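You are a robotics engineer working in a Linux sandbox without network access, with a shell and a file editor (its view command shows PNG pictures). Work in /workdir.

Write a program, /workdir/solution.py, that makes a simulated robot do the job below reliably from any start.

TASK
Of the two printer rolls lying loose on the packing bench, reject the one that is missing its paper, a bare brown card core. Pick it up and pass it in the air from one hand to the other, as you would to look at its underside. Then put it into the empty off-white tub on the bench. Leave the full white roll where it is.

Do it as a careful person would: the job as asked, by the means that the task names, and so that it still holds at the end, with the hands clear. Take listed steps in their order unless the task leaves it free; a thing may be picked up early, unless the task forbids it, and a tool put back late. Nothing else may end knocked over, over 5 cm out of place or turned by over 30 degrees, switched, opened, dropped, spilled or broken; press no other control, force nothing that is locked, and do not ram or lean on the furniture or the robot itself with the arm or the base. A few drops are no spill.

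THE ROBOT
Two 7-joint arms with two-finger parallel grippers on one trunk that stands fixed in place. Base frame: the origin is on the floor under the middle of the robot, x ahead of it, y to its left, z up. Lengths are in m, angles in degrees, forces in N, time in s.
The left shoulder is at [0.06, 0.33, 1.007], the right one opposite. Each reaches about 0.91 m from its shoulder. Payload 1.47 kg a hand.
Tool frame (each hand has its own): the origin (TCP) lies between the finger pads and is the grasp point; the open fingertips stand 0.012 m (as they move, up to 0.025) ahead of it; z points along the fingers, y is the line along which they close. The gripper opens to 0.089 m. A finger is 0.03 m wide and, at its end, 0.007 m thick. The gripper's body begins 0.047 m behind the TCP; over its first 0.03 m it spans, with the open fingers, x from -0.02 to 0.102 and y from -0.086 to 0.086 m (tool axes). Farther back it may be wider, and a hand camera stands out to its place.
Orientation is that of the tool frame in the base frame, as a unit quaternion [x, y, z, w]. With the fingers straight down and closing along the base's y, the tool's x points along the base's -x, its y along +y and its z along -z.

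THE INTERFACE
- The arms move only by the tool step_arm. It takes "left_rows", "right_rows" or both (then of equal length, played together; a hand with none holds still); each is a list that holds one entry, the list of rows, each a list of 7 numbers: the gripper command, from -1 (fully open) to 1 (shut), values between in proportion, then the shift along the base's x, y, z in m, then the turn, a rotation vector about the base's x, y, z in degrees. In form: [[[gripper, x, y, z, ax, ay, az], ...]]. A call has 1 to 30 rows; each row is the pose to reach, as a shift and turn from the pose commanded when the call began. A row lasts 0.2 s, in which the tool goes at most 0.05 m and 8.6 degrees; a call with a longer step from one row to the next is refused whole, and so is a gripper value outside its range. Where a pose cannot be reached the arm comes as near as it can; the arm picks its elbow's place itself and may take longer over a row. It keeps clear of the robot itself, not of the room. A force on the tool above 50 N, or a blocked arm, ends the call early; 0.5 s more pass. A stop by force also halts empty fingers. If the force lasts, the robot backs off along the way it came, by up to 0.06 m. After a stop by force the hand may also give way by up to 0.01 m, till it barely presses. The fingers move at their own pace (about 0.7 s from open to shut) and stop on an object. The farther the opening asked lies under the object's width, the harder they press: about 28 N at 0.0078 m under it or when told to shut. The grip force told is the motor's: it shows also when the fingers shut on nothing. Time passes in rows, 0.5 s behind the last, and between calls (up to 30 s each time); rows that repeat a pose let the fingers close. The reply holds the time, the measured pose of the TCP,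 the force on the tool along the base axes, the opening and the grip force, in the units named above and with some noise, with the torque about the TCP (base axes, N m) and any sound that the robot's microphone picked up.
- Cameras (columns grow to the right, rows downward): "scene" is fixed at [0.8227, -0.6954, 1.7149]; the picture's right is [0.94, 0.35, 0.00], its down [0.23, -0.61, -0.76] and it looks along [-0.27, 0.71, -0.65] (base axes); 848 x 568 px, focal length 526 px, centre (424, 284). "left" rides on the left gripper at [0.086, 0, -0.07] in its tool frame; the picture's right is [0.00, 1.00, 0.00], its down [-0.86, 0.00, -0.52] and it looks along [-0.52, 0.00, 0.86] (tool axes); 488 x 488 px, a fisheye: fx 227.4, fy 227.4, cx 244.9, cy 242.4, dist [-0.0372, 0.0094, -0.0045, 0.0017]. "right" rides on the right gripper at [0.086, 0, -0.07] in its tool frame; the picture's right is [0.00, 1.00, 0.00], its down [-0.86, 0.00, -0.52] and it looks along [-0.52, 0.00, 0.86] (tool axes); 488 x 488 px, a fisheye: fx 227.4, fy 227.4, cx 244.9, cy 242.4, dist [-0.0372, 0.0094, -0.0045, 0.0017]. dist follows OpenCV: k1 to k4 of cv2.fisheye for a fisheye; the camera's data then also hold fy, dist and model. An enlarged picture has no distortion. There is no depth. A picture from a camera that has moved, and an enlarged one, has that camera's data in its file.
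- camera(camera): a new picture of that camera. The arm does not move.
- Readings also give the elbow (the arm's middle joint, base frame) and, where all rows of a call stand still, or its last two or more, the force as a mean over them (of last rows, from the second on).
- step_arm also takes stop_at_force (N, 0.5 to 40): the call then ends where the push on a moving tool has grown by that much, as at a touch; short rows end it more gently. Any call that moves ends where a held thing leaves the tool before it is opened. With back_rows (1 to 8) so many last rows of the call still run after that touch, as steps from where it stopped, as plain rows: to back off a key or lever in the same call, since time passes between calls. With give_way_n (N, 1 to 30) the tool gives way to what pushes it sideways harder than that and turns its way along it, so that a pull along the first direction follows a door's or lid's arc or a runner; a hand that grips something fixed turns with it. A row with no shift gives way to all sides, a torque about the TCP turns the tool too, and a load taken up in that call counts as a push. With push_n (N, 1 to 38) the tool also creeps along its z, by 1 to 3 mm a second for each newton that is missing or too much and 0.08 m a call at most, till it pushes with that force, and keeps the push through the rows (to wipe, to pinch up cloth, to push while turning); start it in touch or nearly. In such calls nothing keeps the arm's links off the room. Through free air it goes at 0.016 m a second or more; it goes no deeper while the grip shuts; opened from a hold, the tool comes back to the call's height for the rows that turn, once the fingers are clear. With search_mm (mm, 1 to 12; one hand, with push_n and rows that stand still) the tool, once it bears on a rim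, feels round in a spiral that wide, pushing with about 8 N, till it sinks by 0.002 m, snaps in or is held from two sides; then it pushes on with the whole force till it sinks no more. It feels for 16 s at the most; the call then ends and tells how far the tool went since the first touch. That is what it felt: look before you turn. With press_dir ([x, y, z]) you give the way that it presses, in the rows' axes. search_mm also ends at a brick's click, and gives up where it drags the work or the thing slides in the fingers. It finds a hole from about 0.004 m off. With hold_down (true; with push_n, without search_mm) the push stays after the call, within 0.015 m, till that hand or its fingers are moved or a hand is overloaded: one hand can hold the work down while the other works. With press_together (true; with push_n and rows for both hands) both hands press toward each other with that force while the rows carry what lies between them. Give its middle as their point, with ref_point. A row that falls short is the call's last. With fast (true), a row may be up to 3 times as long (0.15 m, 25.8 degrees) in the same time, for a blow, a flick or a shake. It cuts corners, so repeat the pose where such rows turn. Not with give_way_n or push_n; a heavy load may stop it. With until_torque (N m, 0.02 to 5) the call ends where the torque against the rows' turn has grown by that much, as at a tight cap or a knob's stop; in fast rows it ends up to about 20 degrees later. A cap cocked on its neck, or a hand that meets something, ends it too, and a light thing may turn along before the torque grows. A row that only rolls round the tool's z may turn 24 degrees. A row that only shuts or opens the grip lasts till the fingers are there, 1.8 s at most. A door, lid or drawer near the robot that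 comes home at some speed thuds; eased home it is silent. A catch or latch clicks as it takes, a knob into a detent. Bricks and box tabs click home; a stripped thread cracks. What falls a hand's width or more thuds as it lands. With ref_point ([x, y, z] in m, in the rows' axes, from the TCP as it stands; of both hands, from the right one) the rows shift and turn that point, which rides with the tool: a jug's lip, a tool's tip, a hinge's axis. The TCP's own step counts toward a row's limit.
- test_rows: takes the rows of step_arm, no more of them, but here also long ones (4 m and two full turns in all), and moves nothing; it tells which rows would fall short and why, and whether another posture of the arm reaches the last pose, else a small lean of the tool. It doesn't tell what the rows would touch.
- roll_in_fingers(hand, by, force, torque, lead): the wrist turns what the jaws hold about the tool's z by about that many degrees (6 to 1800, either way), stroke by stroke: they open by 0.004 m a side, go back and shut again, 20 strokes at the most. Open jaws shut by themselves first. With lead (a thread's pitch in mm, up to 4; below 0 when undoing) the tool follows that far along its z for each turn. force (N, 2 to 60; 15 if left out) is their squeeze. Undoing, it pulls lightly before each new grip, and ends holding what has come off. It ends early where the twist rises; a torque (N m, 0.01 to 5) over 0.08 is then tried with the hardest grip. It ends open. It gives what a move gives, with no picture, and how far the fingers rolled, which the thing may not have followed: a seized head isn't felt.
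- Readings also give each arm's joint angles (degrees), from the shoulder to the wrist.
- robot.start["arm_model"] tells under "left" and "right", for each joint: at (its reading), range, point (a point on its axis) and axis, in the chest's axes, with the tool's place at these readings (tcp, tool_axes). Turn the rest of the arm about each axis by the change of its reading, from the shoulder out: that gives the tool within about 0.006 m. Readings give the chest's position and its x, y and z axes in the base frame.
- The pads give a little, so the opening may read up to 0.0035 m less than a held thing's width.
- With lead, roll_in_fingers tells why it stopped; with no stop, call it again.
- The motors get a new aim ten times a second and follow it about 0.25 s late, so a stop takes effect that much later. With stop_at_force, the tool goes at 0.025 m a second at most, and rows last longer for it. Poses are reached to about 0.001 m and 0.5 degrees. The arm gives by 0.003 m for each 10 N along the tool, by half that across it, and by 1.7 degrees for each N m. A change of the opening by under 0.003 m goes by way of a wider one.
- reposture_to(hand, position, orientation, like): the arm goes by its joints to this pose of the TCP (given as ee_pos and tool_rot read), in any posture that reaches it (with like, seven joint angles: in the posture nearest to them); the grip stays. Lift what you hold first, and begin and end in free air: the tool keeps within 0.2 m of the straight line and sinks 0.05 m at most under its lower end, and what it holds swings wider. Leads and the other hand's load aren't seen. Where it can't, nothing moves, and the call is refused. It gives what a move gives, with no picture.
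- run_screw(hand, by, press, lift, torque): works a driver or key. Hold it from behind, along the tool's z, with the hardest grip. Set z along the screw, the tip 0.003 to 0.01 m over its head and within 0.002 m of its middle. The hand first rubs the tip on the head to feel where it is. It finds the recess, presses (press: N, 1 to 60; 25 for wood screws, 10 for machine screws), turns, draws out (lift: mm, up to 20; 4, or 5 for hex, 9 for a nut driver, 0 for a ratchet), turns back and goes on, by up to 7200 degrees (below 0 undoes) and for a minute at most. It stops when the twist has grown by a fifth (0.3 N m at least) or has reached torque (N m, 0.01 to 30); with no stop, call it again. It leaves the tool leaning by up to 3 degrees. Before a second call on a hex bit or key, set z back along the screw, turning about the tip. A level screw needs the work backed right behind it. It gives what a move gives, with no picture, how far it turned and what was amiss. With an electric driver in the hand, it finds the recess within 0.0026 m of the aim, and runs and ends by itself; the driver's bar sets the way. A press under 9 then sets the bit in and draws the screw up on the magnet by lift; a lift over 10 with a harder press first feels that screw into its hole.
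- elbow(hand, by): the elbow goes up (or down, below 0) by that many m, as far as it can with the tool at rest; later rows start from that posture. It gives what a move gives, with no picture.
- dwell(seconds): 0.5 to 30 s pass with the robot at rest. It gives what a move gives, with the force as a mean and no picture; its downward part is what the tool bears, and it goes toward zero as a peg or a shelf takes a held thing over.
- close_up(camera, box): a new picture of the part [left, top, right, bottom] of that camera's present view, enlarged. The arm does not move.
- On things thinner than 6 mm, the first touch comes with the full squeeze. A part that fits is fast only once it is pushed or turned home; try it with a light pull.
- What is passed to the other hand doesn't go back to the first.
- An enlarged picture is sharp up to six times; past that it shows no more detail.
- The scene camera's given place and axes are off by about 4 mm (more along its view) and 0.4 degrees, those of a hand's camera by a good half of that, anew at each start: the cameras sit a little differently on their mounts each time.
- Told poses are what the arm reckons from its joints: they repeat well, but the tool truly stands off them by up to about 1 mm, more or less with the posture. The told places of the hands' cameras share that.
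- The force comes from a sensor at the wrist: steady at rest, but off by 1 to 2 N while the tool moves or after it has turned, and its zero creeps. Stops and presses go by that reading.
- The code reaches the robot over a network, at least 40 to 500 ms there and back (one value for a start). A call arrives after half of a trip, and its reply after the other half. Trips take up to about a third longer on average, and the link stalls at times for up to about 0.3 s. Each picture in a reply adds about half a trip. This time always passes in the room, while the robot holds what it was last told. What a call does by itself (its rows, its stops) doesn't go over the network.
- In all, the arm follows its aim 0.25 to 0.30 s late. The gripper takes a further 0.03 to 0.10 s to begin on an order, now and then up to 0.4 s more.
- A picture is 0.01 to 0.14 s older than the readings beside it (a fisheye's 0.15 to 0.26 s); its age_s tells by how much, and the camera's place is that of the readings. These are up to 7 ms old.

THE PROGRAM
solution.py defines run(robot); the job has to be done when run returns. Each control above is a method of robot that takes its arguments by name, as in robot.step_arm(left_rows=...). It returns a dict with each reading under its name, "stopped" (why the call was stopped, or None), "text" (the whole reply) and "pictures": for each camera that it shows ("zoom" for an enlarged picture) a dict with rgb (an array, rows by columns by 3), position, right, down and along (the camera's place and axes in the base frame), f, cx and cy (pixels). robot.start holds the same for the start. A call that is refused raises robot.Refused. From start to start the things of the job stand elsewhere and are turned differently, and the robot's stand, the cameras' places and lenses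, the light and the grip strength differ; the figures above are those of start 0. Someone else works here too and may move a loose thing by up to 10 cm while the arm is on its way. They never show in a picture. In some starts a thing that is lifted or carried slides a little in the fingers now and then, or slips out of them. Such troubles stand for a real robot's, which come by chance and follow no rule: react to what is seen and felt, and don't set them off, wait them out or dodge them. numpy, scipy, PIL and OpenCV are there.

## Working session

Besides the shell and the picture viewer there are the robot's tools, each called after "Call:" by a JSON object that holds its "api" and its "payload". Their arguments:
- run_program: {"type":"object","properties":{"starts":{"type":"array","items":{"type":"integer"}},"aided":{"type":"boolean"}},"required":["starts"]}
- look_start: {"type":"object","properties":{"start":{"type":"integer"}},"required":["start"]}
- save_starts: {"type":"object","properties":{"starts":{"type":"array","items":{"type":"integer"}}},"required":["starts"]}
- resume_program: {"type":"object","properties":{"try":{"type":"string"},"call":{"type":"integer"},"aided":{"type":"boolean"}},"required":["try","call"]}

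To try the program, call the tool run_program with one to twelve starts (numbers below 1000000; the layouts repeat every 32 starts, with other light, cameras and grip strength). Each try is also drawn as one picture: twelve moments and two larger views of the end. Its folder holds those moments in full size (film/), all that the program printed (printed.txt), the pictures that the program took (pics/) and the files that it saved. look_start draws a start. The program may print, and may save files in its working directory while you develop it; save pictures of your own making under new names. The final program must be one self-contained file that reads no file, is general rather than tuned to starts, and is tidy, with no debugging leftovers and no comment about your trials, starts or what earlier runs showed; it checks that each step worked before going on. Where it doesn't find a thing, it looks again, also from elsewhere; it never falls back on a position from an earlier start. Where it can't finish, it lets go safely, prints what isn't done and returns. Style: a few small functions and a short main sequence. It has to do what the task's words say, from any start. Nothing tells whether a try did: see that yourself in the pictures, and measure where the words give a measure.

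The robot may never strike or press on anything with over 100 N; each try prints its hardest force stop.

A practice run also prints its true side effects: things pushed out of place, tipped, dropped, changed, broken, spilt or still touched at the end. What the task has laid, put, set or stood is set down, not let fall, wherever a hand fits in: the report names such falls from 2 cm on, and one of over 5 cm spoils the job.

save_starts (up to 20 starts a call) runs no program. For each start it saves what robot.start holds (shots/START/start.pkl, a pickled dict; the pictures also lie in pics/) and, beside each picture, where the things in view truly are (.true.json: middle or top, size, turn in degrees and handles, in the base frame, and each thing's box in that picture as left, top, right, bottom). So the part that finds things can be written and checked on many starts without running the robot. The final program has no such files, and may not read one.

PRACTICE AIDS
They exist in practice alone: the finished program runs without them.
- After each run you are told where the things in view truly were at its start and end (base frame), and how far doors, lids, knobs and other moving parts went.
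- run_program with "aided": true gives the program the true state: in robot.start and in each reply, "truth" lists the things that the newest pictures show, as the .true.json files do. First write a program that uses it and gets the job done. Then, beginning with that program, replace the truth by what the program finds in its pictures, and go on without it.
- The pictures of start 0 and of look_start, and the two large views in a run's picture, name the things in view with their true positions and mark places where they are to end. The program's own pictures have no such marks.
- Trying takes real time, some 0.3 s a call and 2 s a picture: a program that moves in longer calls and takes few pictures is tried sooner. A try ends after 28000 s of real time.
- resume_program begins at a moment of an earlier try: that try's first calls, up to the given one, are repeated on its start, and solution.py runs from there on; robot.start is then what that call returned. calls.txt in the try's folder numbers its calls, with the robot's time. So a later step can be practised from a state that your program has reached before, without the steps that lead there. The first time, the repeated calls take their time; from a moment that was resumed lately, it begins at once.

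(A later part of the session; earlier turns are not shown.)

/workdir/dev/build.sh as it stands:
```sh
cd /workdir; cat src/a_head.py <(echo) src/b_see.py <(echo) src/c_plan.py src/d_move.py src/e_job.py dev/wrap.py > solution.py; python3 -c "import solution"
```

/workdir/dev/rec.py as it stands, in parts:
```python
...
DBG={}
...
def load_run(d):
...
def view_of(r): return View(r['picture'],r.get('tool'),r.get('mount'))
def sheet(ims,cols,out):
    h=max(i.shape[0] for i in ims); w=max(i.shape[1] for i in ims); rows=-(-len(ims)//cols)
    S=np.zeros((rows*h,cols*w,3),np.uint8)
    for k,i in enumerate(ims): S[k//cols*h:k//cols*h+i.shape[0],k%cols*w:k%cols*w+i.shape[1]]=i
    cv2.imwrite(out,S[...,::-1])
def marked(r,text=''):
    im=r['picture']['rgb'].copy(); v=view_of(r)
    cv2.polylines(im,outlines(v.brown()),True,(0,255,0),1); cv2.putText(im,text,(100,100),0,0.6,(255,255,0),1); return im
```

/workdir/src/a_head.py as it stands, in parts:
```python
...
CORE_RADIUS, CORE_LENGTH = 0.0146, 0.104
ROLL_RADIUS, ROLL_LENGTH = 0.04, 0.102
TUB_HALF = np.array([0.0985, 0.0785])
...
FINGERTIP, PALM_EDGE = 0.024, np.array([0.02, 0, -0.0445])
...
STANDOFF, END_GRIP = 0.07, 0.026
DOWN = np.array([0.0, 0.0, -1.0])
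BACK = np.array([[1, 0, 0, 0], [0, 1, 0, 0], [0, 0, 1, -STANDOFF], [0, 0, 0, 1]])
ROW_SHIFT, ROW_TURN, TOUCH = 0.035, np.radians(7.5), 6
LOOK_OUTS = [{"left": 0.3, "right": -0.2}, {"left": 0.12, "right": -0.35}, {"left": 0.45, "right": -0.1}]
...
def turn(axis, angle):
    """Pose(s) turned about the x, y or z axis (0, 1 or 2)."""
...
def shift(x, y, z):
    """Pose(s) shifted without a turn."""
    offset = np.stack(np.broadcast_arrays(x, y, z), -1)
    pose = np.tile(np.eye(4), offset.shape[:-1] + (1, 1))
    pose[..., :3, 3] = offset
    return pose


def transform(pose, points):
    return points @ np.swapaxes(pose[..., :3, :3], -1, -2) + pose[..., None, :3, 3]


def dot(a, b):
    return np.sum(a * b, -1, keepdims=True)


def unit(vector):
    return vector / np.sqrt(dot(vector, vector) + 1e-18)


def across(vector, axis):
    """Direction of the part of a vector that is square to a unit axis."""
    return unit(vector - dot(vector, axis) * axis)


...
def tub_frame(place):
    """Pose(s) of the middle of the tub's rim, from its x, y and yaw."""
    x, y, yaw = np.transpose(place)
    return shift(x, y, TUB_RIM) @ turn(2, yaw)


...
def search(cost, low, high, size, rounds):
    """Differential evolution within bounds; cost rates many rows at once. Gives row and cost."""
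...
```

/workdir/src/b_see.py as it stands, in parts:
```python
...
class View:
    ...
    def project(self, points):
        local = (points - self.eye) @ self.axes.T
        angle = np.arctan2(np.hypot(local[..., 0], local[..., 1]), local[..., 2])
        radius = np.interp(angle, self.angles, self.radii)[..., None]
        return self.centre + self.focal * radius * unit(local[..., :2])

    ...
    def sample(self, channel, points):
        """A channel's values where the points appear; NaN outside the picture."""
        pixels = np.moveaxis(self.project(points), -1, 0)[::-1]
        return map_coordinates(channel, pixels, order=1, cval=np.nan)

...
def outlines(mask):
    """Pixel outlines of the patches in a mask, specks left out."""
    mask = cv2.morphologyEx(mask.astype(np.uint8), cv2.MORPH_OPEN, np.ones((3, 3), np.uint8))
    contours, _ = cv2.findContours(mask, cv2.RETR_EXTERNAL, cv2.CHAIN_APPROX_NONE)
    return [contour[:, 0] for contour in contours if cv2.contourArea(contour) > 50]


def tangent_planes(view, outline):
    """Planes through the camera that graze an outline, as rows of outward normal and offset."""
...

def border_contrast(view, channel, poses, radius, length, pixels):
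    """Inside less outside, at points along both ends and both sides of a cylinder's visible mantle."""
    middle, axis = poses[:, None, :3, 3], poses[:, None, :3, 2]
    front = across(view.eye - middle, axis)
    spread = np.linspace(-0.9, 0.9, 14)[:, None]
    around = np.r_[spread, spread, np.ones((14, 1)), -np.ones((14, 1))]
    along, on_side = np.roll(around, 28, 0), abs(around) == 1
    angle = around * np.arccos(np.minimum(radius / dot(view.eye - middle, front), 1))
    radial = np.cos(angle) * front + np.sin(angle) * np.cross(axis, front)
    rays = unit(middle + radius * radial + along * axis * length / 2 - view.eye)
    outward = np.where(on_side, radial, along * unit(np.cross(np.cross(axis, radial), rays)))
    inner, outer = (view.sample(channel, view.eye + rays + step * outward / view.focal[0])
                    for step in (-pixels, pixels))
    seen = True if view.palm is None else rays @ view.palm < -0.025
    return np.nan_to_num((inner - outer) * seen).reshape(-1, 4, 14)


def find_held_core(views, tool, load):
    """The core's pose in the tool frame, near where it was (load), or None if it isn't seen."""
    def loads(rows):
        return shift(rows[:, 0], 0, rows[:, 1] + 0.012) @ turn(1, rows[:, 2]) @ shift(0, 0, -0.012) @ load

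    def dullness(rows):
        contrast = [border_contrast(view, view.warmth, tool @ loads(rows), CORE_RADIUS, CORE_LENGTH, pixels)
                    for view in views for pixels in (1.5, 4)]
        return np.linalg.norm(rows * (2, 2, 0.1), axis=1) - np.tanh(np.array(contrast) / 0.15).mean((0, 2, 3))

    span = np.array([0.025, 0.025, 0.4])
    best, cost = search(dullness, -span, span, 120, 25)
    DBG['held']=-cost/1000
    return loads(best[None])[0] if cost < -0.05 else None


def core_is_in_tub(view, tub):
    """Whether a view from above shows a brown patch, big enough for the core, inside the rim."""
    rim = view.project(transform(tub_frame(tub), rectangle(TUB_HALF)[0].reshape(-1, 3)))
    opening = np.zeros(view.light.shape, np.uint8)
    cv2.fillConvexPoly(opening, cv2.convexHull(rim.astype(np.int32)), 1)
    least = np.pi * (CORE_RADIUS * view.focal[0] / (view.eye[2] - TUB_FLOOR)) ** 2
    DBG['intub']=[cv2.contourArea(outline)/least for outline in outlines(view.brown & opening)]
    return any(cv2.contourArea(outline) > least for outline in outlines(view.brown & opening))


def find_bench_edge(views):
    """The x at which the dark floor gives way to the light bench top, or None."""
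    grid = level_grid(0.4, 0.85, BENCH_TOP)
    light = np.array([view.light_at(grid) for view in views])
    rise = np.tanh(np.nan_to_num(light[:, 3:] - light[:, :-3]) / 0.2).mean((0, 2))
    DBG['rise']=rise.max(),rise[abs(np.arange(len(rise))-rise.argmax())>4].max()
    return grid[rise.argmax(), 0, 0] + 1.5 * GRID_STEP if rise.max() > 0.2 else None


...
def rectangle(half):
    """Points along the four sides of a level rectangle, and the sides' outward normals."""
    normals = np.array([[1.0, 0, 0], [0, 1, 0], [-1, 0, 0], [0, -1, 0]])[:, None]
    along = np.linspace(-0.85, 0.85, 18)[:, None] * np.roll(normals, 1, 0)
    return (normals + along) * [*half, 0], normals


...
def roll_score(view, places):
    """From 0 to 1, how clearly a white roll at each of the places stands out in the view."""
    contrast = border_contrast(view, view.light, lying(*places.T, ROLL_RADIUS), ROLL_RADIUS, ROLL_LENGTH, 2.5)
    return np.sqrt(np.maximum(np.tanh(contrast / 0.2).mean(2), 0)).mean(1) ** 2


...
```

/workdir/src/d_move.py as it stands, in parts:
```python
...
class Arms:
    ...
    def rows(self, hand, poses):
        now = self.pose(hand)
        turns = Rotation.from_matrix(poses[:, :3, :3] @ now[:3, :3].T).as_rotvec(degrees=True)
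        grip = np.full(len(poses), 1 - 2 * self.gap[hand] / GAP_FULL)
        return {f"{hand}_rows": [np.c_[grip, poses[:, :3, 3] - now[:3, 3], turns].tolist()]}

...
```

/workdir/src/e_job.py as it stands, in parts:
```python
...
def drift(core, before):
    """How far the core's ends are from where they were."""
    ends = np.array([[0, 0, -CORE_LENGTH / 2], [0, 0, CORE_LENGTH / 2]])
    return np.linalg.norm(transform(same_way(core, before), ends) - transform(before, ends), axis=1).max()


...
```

```bash
cd /workdir/runs; for i in 2 4 5 6 7 10 11 12 13 14 15 16; do echo -n "$i: "; grep -h -E "nominal|release|peek" 011_start$i/log.txt | head -7 | sed -E 's/^ *[0-9.]+ +//; s/nominal: core err//; s/core err//' | tr -d ' ' | tr '\n' ' '; echo; done
for i in 5 7; do python3 - <<E
import re
last=None
for l in open('011_start$i/moves.txt'):
    t=re.findall(r'\(\[([^\]]*0\.98)\], (-?[\d.]+)',l)
    if t and t!=last: print($i,l[:50],t)
    if t: last=t
E
grep tub 011_start$i/log.txt; done; cut -c1-45 011_start7/moves.txt | sed -n '8,26p' | tr '\n' ';'
```

```text
2: [1,-1,-1,0]slid=0.003 [1,-1,0,0]slid=0.001 [0,-2,0,-1]slid=0.004 release:[1,0,2,-3]gap=0.059 peek:areas=[0.54] peek:areas=[0.88] peek:areas=[0.68] 
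4: [0,2,0,0]slid=0.002 [0,0,0,-1]slid=0.003 [0,0,0,1]slid=0.003 release:[0,-1,1,0]gap=0.002 peek:areas=[2.24] 
5: [-1,-1,0,0]slid=0.009 [-1,0,0,0]slid=0.003 [1,1,1,-2]slid=0.011 [1,0,2,-3]slid=0.01 release:[1,0,1,-15]gap=0.055 peek:areas=[2.27] 
6: [0,0,0,0]slid=0.004 [0,-1,0,0]slid=0.003 [0,-1,1,0]slid=0.006 release:[1,0,1,-6]gap=0.001 peek:areas=[2.21] 
7: [0,0,0,0]slid=0.003 [-1,-1,1,0]slid=0.002 [0,-1,2,0]slid=0.002 [0,0,2,1]slid=0.005 release:[2,0,3,0]gap=0.092 peek:areas=[3.43] 
10: [0,1,0,0]slid=0.005 [0,0,1,-2]slid=0.003 [1,0,1,-1]slid=0.005 release:[1,0,0,-3]gap=0.0 peek:areas=[2.29] 
11: [0,0,0,1]slid=0.003 [0,-1,1,0]slid=0.002 [0,-1,0,0]slid=0.012 [0,-1,1,-1]slid=0.013 release:[-1,0,1,-1]gap=0.001 peek:areas=[0.79] peek:areas=[0.88] 
12: [0,0,0,0]slid=0.006 [1,0,-1,0]slid=0.002 [0,1,-1,0]slid=0.015 release:[-1,0,-2,0]gap=0.041 peek:areas=[2.17] 
13: [0,1,0,0]slid=0.006 [1,1,-1,-1]slid=0.001 [1,0,-1,-2]slid=0.003 release:[-1,0,-1,-3]gap=0.002 peek:areas=[2.17] 
14: [0,0,0,0]slid=0.009 [0,1,1,1]slid=0.002 [-1,0,-1,0]slid=0.002 [-2,0,-1,0]slid=0.002 release:[-1,0,0,3]gap=0.048 peek:areas=[2.12] 
15: [0,0,0,0]slid=0.005 [-1,-1,1,1]slid=0.003 [0,-1,0,-1]slid=0.004 release:[0,-1,1,6]gap=0.001 peek:areas=[2.05] 
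16: [0,-2,-1,0]slid=0.002 [2,-1,0,0]slid=0.002 [0,-1,2,-1]slid=0.027 [0,-2,1,-1]slid=0.003 release:[0,-2,0,-3]gap=0.001 peek:areas=[1.6] 
5   5.0 right n18 [0.4548, -0.1399, 1.2452] [ 22 -19 [('0.814, -0.004, 0.98', '-104.0')]
5  57.8 right n18 [0.724, 0.1477, 1.0901] [ 28  39   [('0.826, -0.072, 0.98', '-104.0')]
 22.1 survey: tub err[-2, -3, 0][0.45 0.71] roll err[-2, -3, 3] core err[-3, 0, 0, 0]
 40.5 tub: tub err[-2, -3, 0][0.47 0.72]
 83.5 tub: tub err[-1, 1, -1][0.35 0.53]
 88.3 tub: tub err[0, 1, -1][0.37 0.65]
7   4.8 right n18 [0.4058, -0.1323, 1.2454] [ 24 -26 [('0.808, 0.006, 0.98', '-150.0')]
7  49.6 right n18 [0.6882, 0.1323, 1.1054] [ 23  34  [('0.877, 0.048, 0.98', '-150.0')]
 20.5 survey: tub err[-1, -3, 0][0.38 0.74] roll err[4, -7, 6] core err[3, -2, 0, 0]
 35.8 tub: tub err[-1, -3, 0][0.39 0.74]
 69.6 tub: tub err[0, -1, 0][0.42 0.73]
 73.2 tub: tub err[1, -1, 1][0.33 0.78]
 28.9 left n15 [0.6975, 0.3557, 0.9762] [-5 3; 32.6 left n4 [0.694, 0.3569, 0.9058] [-5 36 ; 34.3 left n3 [0.695, 0.3566, 0.9059] [-5 36 ; 35.8 left n4 [0.6939, 0.3569, 0.9759] [-5 34; 43.7 left n18 [0.7513, 0.2054, 0.9997] [-21 ; 45.3 right n3 [0.4973, -0.2004, 1.2198] [  4; 49.6 right n18 [0.6882, 0.1323, 1.1054] [ 23; 54.0 right n2 [0.7213, 0.1669, 1.0552] [ 27 ; 55.5 right n3 [0.7216, 0.1667, 1.056] [ 27  ; 56.9 left n3 [0.7511, 0.2046, 0.9995] [-21  ; 58.4 left n4 [0.7422, 0.2707, 1.0227] [-26  ; 64.3 left n26 [0.4975, 0.2999, 1.2208] [-27 ; 68.2 right n8 [0.7126, 0.0515, 1.1983] [ 17 ; 69.6 right n4 [0.7716, -0.0162, 1.1924] [15 ; 73.2 right n2 [0.7788, 0.0083, 1.2382] [ 24 ; 82.3 right n8 [0.8079, 0.0418, 1.0693] [21 5; 83.8 right n3 [0.808, 0.0418, 1.0694] [21 52; 86.1 right n8 [0.7789, 0.0082, 1.238] [ 24  ; 88.7 right n4 [0.7999, 0.0296, 1.1604] [ 24 ;
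```

```bash
cd /workdir && cat > dev/t9.py <<'E'
exec(open('/workdir/dev/rec.py').read())
ims=[]
for d in sys.argv[1:]:
    R=load_run('runs/'+d); k=max(i for i,r in enumerate(R) if r['camera']=='right' and r['holds'])
    r=[r for r in R[k+1:] if r['camera']=='right'][0]; ims.append(marked(r,d[-7:])[70:420,70:420])
sheet(ims,4,'dev/a.png')
E
OMP_NUM_THREADS=1 python3 dev/t9.py 011_start2 011_start11 011_start7 011_start5
```

```text
Traceback (most recent call last):
  File "/workdir/dev/t9.py", line 5, in <module>
    r=[r for r in R[k+1:] if r['camera']=='right'][0]; ims.append(marked(r,d[-7:])[70:420,70:420])
                                                                  ~~~~~~^^^^^^^^^^
  File "<string>", line 25, in marked
TypeError: 'numpy.ndarray' object is not callable
```

View /workdir/dev/a.png

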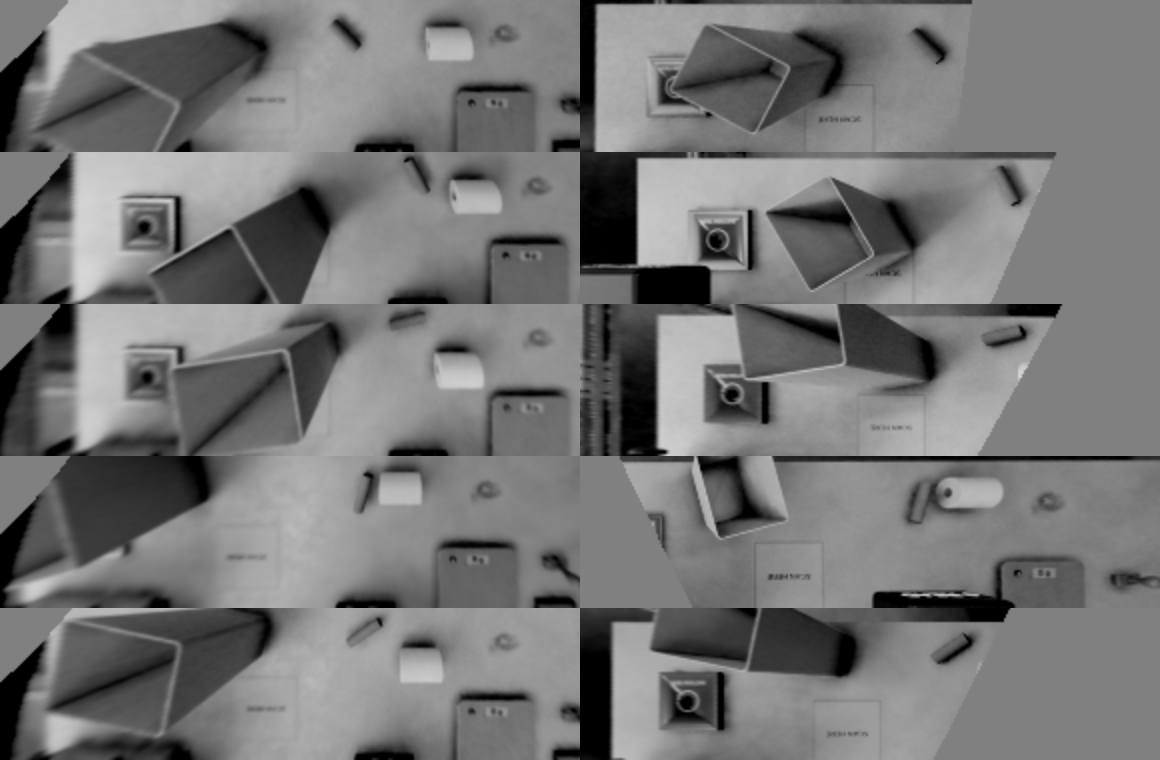

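```bash
cd /workdir && sed -i 's/v.brown()/v.brown/' dev/rec.py && cat > dev/t9.py <<'E'
exec(open('/workdir/dev/rec.py').read())
ims=[];w=[]
for d in sys.argv[1:]:
    R=load_run('runs/'+d); k=max(i for i,r in enumerate(R) if r['camera']=='right' and r['holds'])
    r=[r for r in R[k+1:] if r['camera']=='right'][0]; ims.append(marked(r,d[-7:])[80:380,94:394]); w.append(np.dstack([np.clip(60+view_of(r).warmth*900,0,255).astype(np.uint8)]*3)[80:380,94:394])
sheet(ims+w,4,'dev/a.png')
E
OMP_NUM_THREADS=1 python3 dev/t9.py 011_start2 011_start11 011_start7 011_start5
```

```text
(no output)
```

View /workdir/dev/a.png

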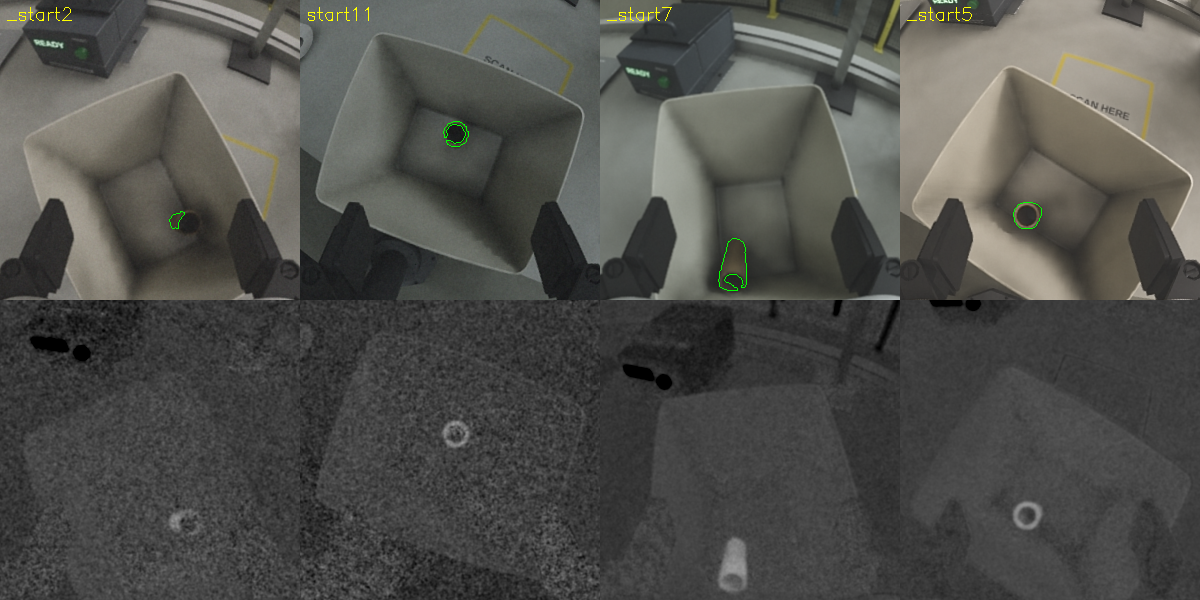

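```bash
cd /workdir && python3 - <<'E'
def cut(s,a,b,new):
    i=s.index(a); j=s.index(b,i) if b else len(s); return s[:i]+new+s[j:]
p='src/b_see.py'; s=open(p).read()
s=cut(s,'def find_held_core','def find_bench_edge','''def find_held_core(views, tool, load):
    """The core's pose in the tool frame, where it may have slid from `load`, or None if it isn't seen."""
    def loads(rows):
        slide = rows[:, :2] @ [load[:3, 2], np.cross(load[:3, 2], (0, 1, 0))]
        return shift(*slide.T) @ PAD @ turn(1, rows[:, 2]) @ np.linalg.inv(PAD) @ load

    def dullness(rows):
        contrast = [border_contrast(view, view.warmth, tool @ loads(rows), CORE_RADIUS, CORE_LENGTH)
                    for view in views]
        return np.linalg.norm(rows * (0.5, 1, 0.05), axis=1) - np.tanh(np.array(contrast) / 0.15).mean((0, 2, 3))

    best, cost = min((search(dullness, -span, span, 100, 25)
                      for span in np.array([(0.01, 0.006, 0.15), (0.09, 0.02, 0.6)])), key=lambda fit: fit[1])
    DBG['held']=-cost/1000
    return loads(best[None])[0] if cost < -0.05 else None


def core_is_in_tub(view, tub):
    """Whether a view from above shows something brown inside the tub's rim."""
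    rim = view.project(transform(tub_frame(tub), rectangle(TUB_HALF - 0.005)[0].reshape(-1, 3)))
    opening = cv2.fillConvexPoly(np.zeros(view.light.shape), cv2.convexHull(rim.astype(np.int32)), 1)
    DBG['opening']=opening
    DBG['intub']=cv2.blur(view.brown * opening, (21, 21)).max()
    return cv2.blur(view.brown * opening, (21, 21)).max() > 0.25


''')
s=s.replace('def border_contrast(view, channel, poses, radius, length, pixels):','def border_contrast(view, channel, poses, radius, length):').replace('for step in (-pixels, pixels))','for step in (-2.5, 2.5))').replace('ROLL_RADIUS, ROLL_LENGTH, 2.5)','ROLL_RADIUS, ROLL_LENGTH)')
open(p,'w').write(s)
p='src/a_head.py'; s=open(p).read()
s=s.replace('BACK = np.array([[1, 0, 0, 0], [0, 1, 0, 0], [0, 0, 1, -STANDOFF], [0, 0, 0, 1]])\n','')
s=s.replace('''def transform(''','''BACK, PAD = shift(0, 0, -STANDOFF), shift(0, 0, FINGERTIP / 2)  # from the TCP: standing off; the pads' middle


def transform(''')
open(p,'w').write(s)
E
cat > dev/t12.py <<'E'
exec(open('/workdir/dev/rec.py').read())
for d in sorted(glob.glob('runs/011*')):
    R=load_run(d); o=d[9:]
    for k,r in enumerate(R):
        if 'check' in r and (r['check'][0]=='right' or r['check'][1]==2):
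            h,n,tool,load=r['check']; vs=[view_of(R[k-1]),view_of(r)]; o+=' |'+h[0]
            for pert in (load,shift(0.008,0,-0.005)@turn(1,0.2)@load,load@shift(0,0,0.05 if h=='left' else 0.015)):
                l=find_held_core(vs,tool,pert); o+=' %s/%.2f'%(None if l is None else round(1000*drift(l,load)),1000*DBG['held'])
            if h=='right': break
    k=max(i for i,r in enumerate(R) if r['camera']=='right' and r['holds']); r=[r for r in R[k+1:] if r['camera']=='right'][0]; v=view_of(r); u=r['T']['white tub']
    core_is_in_tub(v,np.r_[u['centre'][:2],np.radians(u['yaw'])]); op=DBG['opening']; c=v.project(np.array(r['T']['spent card core']['centre']))
    neg=cv2.circle(op.copy(),tuple(int(x) for x in c),36,0,-1); w=cv2.GaussianBlur(v.warmth,(0,0),3); m=np.median(w[op>0])
    print(o,'|| tub %.2f neg %.2f  warm %.3f neg %.3f'%(DBG['intub'],cv2.blur(v.brown*neg,(21,21)).max(),w[op>0].max()-m,w[neg>0].max()-m))
E
OMP_NUM_THREADS=1 python3 dev/t12.py
```

```text
start10 |l 3/0.26 3/0.25 3/0.23 |r 10/0.28 11/0.26 10/0.27 || tub 0.54 neg 0.00  warm 0.054 neg 0.010
start11 |l 25/0.29 24/0.28 25/0.29 |r 8/0.29 8/0.27 8/0.28 || tub 0.41 neg 0.00  warm 0.049 neg 0.014
start12 |l 33/0.21 33/0.20 40/0.22 |r 5/0.29 5/0.27 5/0.28 || tub 0.43 neg 0.00  warm 0.039 neg 0.014
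start13 |l 15/0.23 28/0.22 28/0.24 |r 19/0.28 19/0.27 18/0.28 || tub 0.41 neg 0.00  warm 0.050 neg 0.015
start14 |l 2/0.33 2/0.32 2/0.31 |r 8/0.35 8/0.33 8/0.34 || tub 0.53 neg 0.00  warm 0.045 neg 0.010
start15 |l 11/0.33 14/0.32 15/0.32 |r 8/0.37 7/0.36 8/0.37 || tub 0.48 neg 0.00  warm 0.049 neg 0.013
start16 |l 2/0.23 4/0.22 42/0.23 |r 20/0.25 12/0.23 20/0.24 || tub 0.64 neg 0.00  warm 0.075 neg 0.006
start2 |l 23/0.28 23/0.28 23/0.28 |r 5/0.32 5/0.30 5/0.31 || tub 0.44 neg 0.00  warm 0.058 neg 0.015
start4 |l 3/0.30 3/0.29 3/0.28 |r 2/0.23 2/0.21 2/0.22 || tub 0.50 neg 0.00  warm 0.061 neg 0.009
start5 |l 3/0.24 3/0.23 3/0.22 |r 8/0.38 8/0.37 8/0.38 || tub 0.50 neg 0.00  warm 0.049 neg 0.008
start6 |l 3/0.28 3/0.27 18/0.27 |r 3/0.35 3/0.34 3/0.35 || tub 0.48 neg 0.13  warm 0.050 neg 0.026
start7 |l 2/0.32 2/0.31 2/0.30 |r 3/0.37 3/0.36 3/0.37 || tub 1.00 neg 0.00  warm 0.088 neg 0.006
```

```bash
cd /workdir && cat > dev/t13.py <<'E'
exec(open('/workdir/dev/rec.py').read())
def held_outline(views, tool, load):
    planes = np.empty((0, 4)); eyes=np.empty((0,3))
    spine = transform(tool @ load, np.linspace((0, 0, -0.06), (0, 0, 0.06), 25))
    for view in views:
        pixels = view.project(spine).tolist()
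        parts = [o for o in outlines(view.brown) if any(cv2.pointPolygonTest(o, p, True) >= -8 for p in pixels)]
        if parts:
            t=tangent_planes(view, np.concatenate(parts)); planes = np.r_[planes, t]; eyes=np.r_[eyes,np.tile(view.eye,(len(t),1))]
    if len(planes) < 20: return None
    pose_of=lambda n: tool @ shift(n[0], 0, n[1]) @ turn(1, n[2]) @ load
    def over(n):
        P=pose_of(n); lean, distance = (planes @ P)[:, 2:].T
        o=distance + CORE_LENGTH / 2 * abs(lean) + CORE_RADIUS * np.sqrt(abs(1 - lean ** 2))
        bore=(np.sign(lean)*((eyes-P[:3,3])@P[:3,2])>CORE_LENGTH/2)&(abs(lean)>0.08)
        return np.r_[np.where(bore&(o>0),0.1*o,o),n*[.3,.3,.02]]
    f=least_squares(over,np.zeros(3),loss='soft_l1',f_scale=0.001,x_scale='jac'); DBG['held']=abs(f.fun).mean()
    return np.linalg.inv(tool)@pose_of(f.x)
def tube_contrast(view,poses,px):
    middle, axis = poses[:, None, :3, 3], poses[:, None, :3, 2]
    front = across(view.eye - middle, axis); side=np.cross(axis,front)
    graze=np.arccos(np.minimum(CORE_RADIUS / dot(view.eye - middle, front), 1))
    circle=np.linspace(-np.pi,np.pi,20,endpoint=False)[:,None]; tot=0
    for sign in (1,-1):
        radial=np.cos(circle)*front+np.sin(circle)*side; pts=middle+sign*axis*CORE_LENGTH/2+CORE_RADIUS*radial
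        a,b=dot(view.eye-pts,sign*axis),dot(view.eye-pts,radial); bore=(a>0)&(b>0)
        n=unit(np.where(bore,-1,1)*abs(a)*radial+abs(b)*sign*axis)*((a>0)|(b>0)); pts=pts-bore*0.002*radial
        r2=np.cos(graze)*front+sign*np.sin(graze)*side
        for p,nn in ((pts,n),(middle+CORE_RADIUS*r2+np.linspace(-.047,.047,12)[:,None]*axis,r2)):
            rays=unit(p-view.eye); i,o=(view.sample(view.warmth,view.eye+rays+s*nn/view.focal[0]) for s in (-px,px))
            seen = True if view.palm is None else rays @ view.palm < -0.025
            tot=tot+np.tanh(np.nan_to_num((i-o)*seen)/0.1).sum(1)
    return tot/54
def held_edges(views, tool, load):
    def loads(rows):
        slide = rows[:, :2] @ [load[:3, 2], np.cross(load[:3, 2], (0, 1, 0))]
        return shift(*slide.T) @ PAD @ turn(1, rows[:, 2]) @ np.linalg.inv(PAD) @ load
    def dullness(rows): return np.linalg.norm(rows * (0.5, 1, 0.05), axis=1) - np.mean([tube_contrast(v,tool@loads(rows),1.8) for v in views],0)
    best, cost = min((search(dullness, -span, span, 100, 25) for span in np.array([(0.01, 0.006, 0.15), (0.09, 0.02, 0.6)])), key=lambda fit: fit[1])
    DBG['held']=-cost/1000; return loads(best[None])[0]
if __name__=='__main__':
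  for d in sorted(glob.glob('runs/011*')):
    R=load_run(d); o='%8s'%d[9:]
    for k,r in enumerate(R):
        if 'check' in r and (r['check'][0]=='right' or r['check'][1]==2):
            h,n,tool,load=r['check']; vs=[view_of(R[k-1]),view_of(r)]
            for name,f in (('o',held_outline),('e',held_edges)):
              for V in ([vs] if h=='left' else [vs[:1],vs]):
                o+=' |%s%s%d'%(h[0],name,len(V))
                for pert in (load,shift(0.008,0,-0.005)@turn(1,0.2)@load,load@shift(0,0,0.05 if h=='left' else 0.015)):
                    l=f(V,tool,pert); o+=' %2s'%('-' if l is None else round(1000*drift(l,load)))
            if h=='right': break
    print(o)
E
OMP_NUM_THREADS=1 python3 dev/t13.py
```

```text
 start10 |lo2  1  1  1 |le2  1  1  1 |ro1  1  4  7 |ro2 12 14 12 |re1  3  3  2 |re2  8  8  8
 start11 |lo2  2  2  2 |le2  1  1  1 |ro1  1  4  4 |ro2  2  2  2 |re1  5  6  9 |re2 10 10 10
 start12 |lo2  6  7  6 |le2  6  7  7 |ro1  4  8  8 |ro2  4  4  4 |re1  5  6  5 |re2  6  7  6
 start13 |lo2  1  1  1 |le2  0  0  1 |ro1  3  7  7 |ro2 20 20 20 |re1 87 64 76 |re2 19 19 19
 start14 |lo2  1  1  1 |le2  1  1  1 |ro1  4  7  9 |ro2  9  9  9 |re1  3  3  3 |re2  6  6  6
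 start15 |lo2  1  1  2 |le2  1  1  1 |ro1  7  8  7 |ro2  7  8  8 |re1  2  2  2 |re2  5  5  5
 start16 |lo2  2  2  2 |le2  2  2  4 |ro1  5 11 13 |ro2  1  1  0 |re1 41 54 72 |re2 21 13 21
  start2 |lo2  2  2  2 |le2  1  1  1 |ro1  2  2  3 |ro2  6  6  6 |re1  7  6  6 |re2  7  7  7
  start4 |lo2  1  1  1 |le2  1  1  1 |ro1  1  7  4 |ro2 13 14 14 |re1  4  3  3 |re2  4  9  4
  start5 |lo2  1  1  1 |le2  1  1  1 |ro1  8 68  7 |ro2  8  8  8 |re1 10 10 10 |re2  9  9  9
  start6 |lo2  2  2 22 |le2  1  2  1 |ro1  1  7  5 |ro2  3  3  3 |re1  3  3  3 |re2  1  1  1
  start7 |lo2  1  1  1 |le2  1  1  1 |ro1  2  5  5 |ro2  2  2  3 |re1  5  5  5 |re2  3  3  3
```

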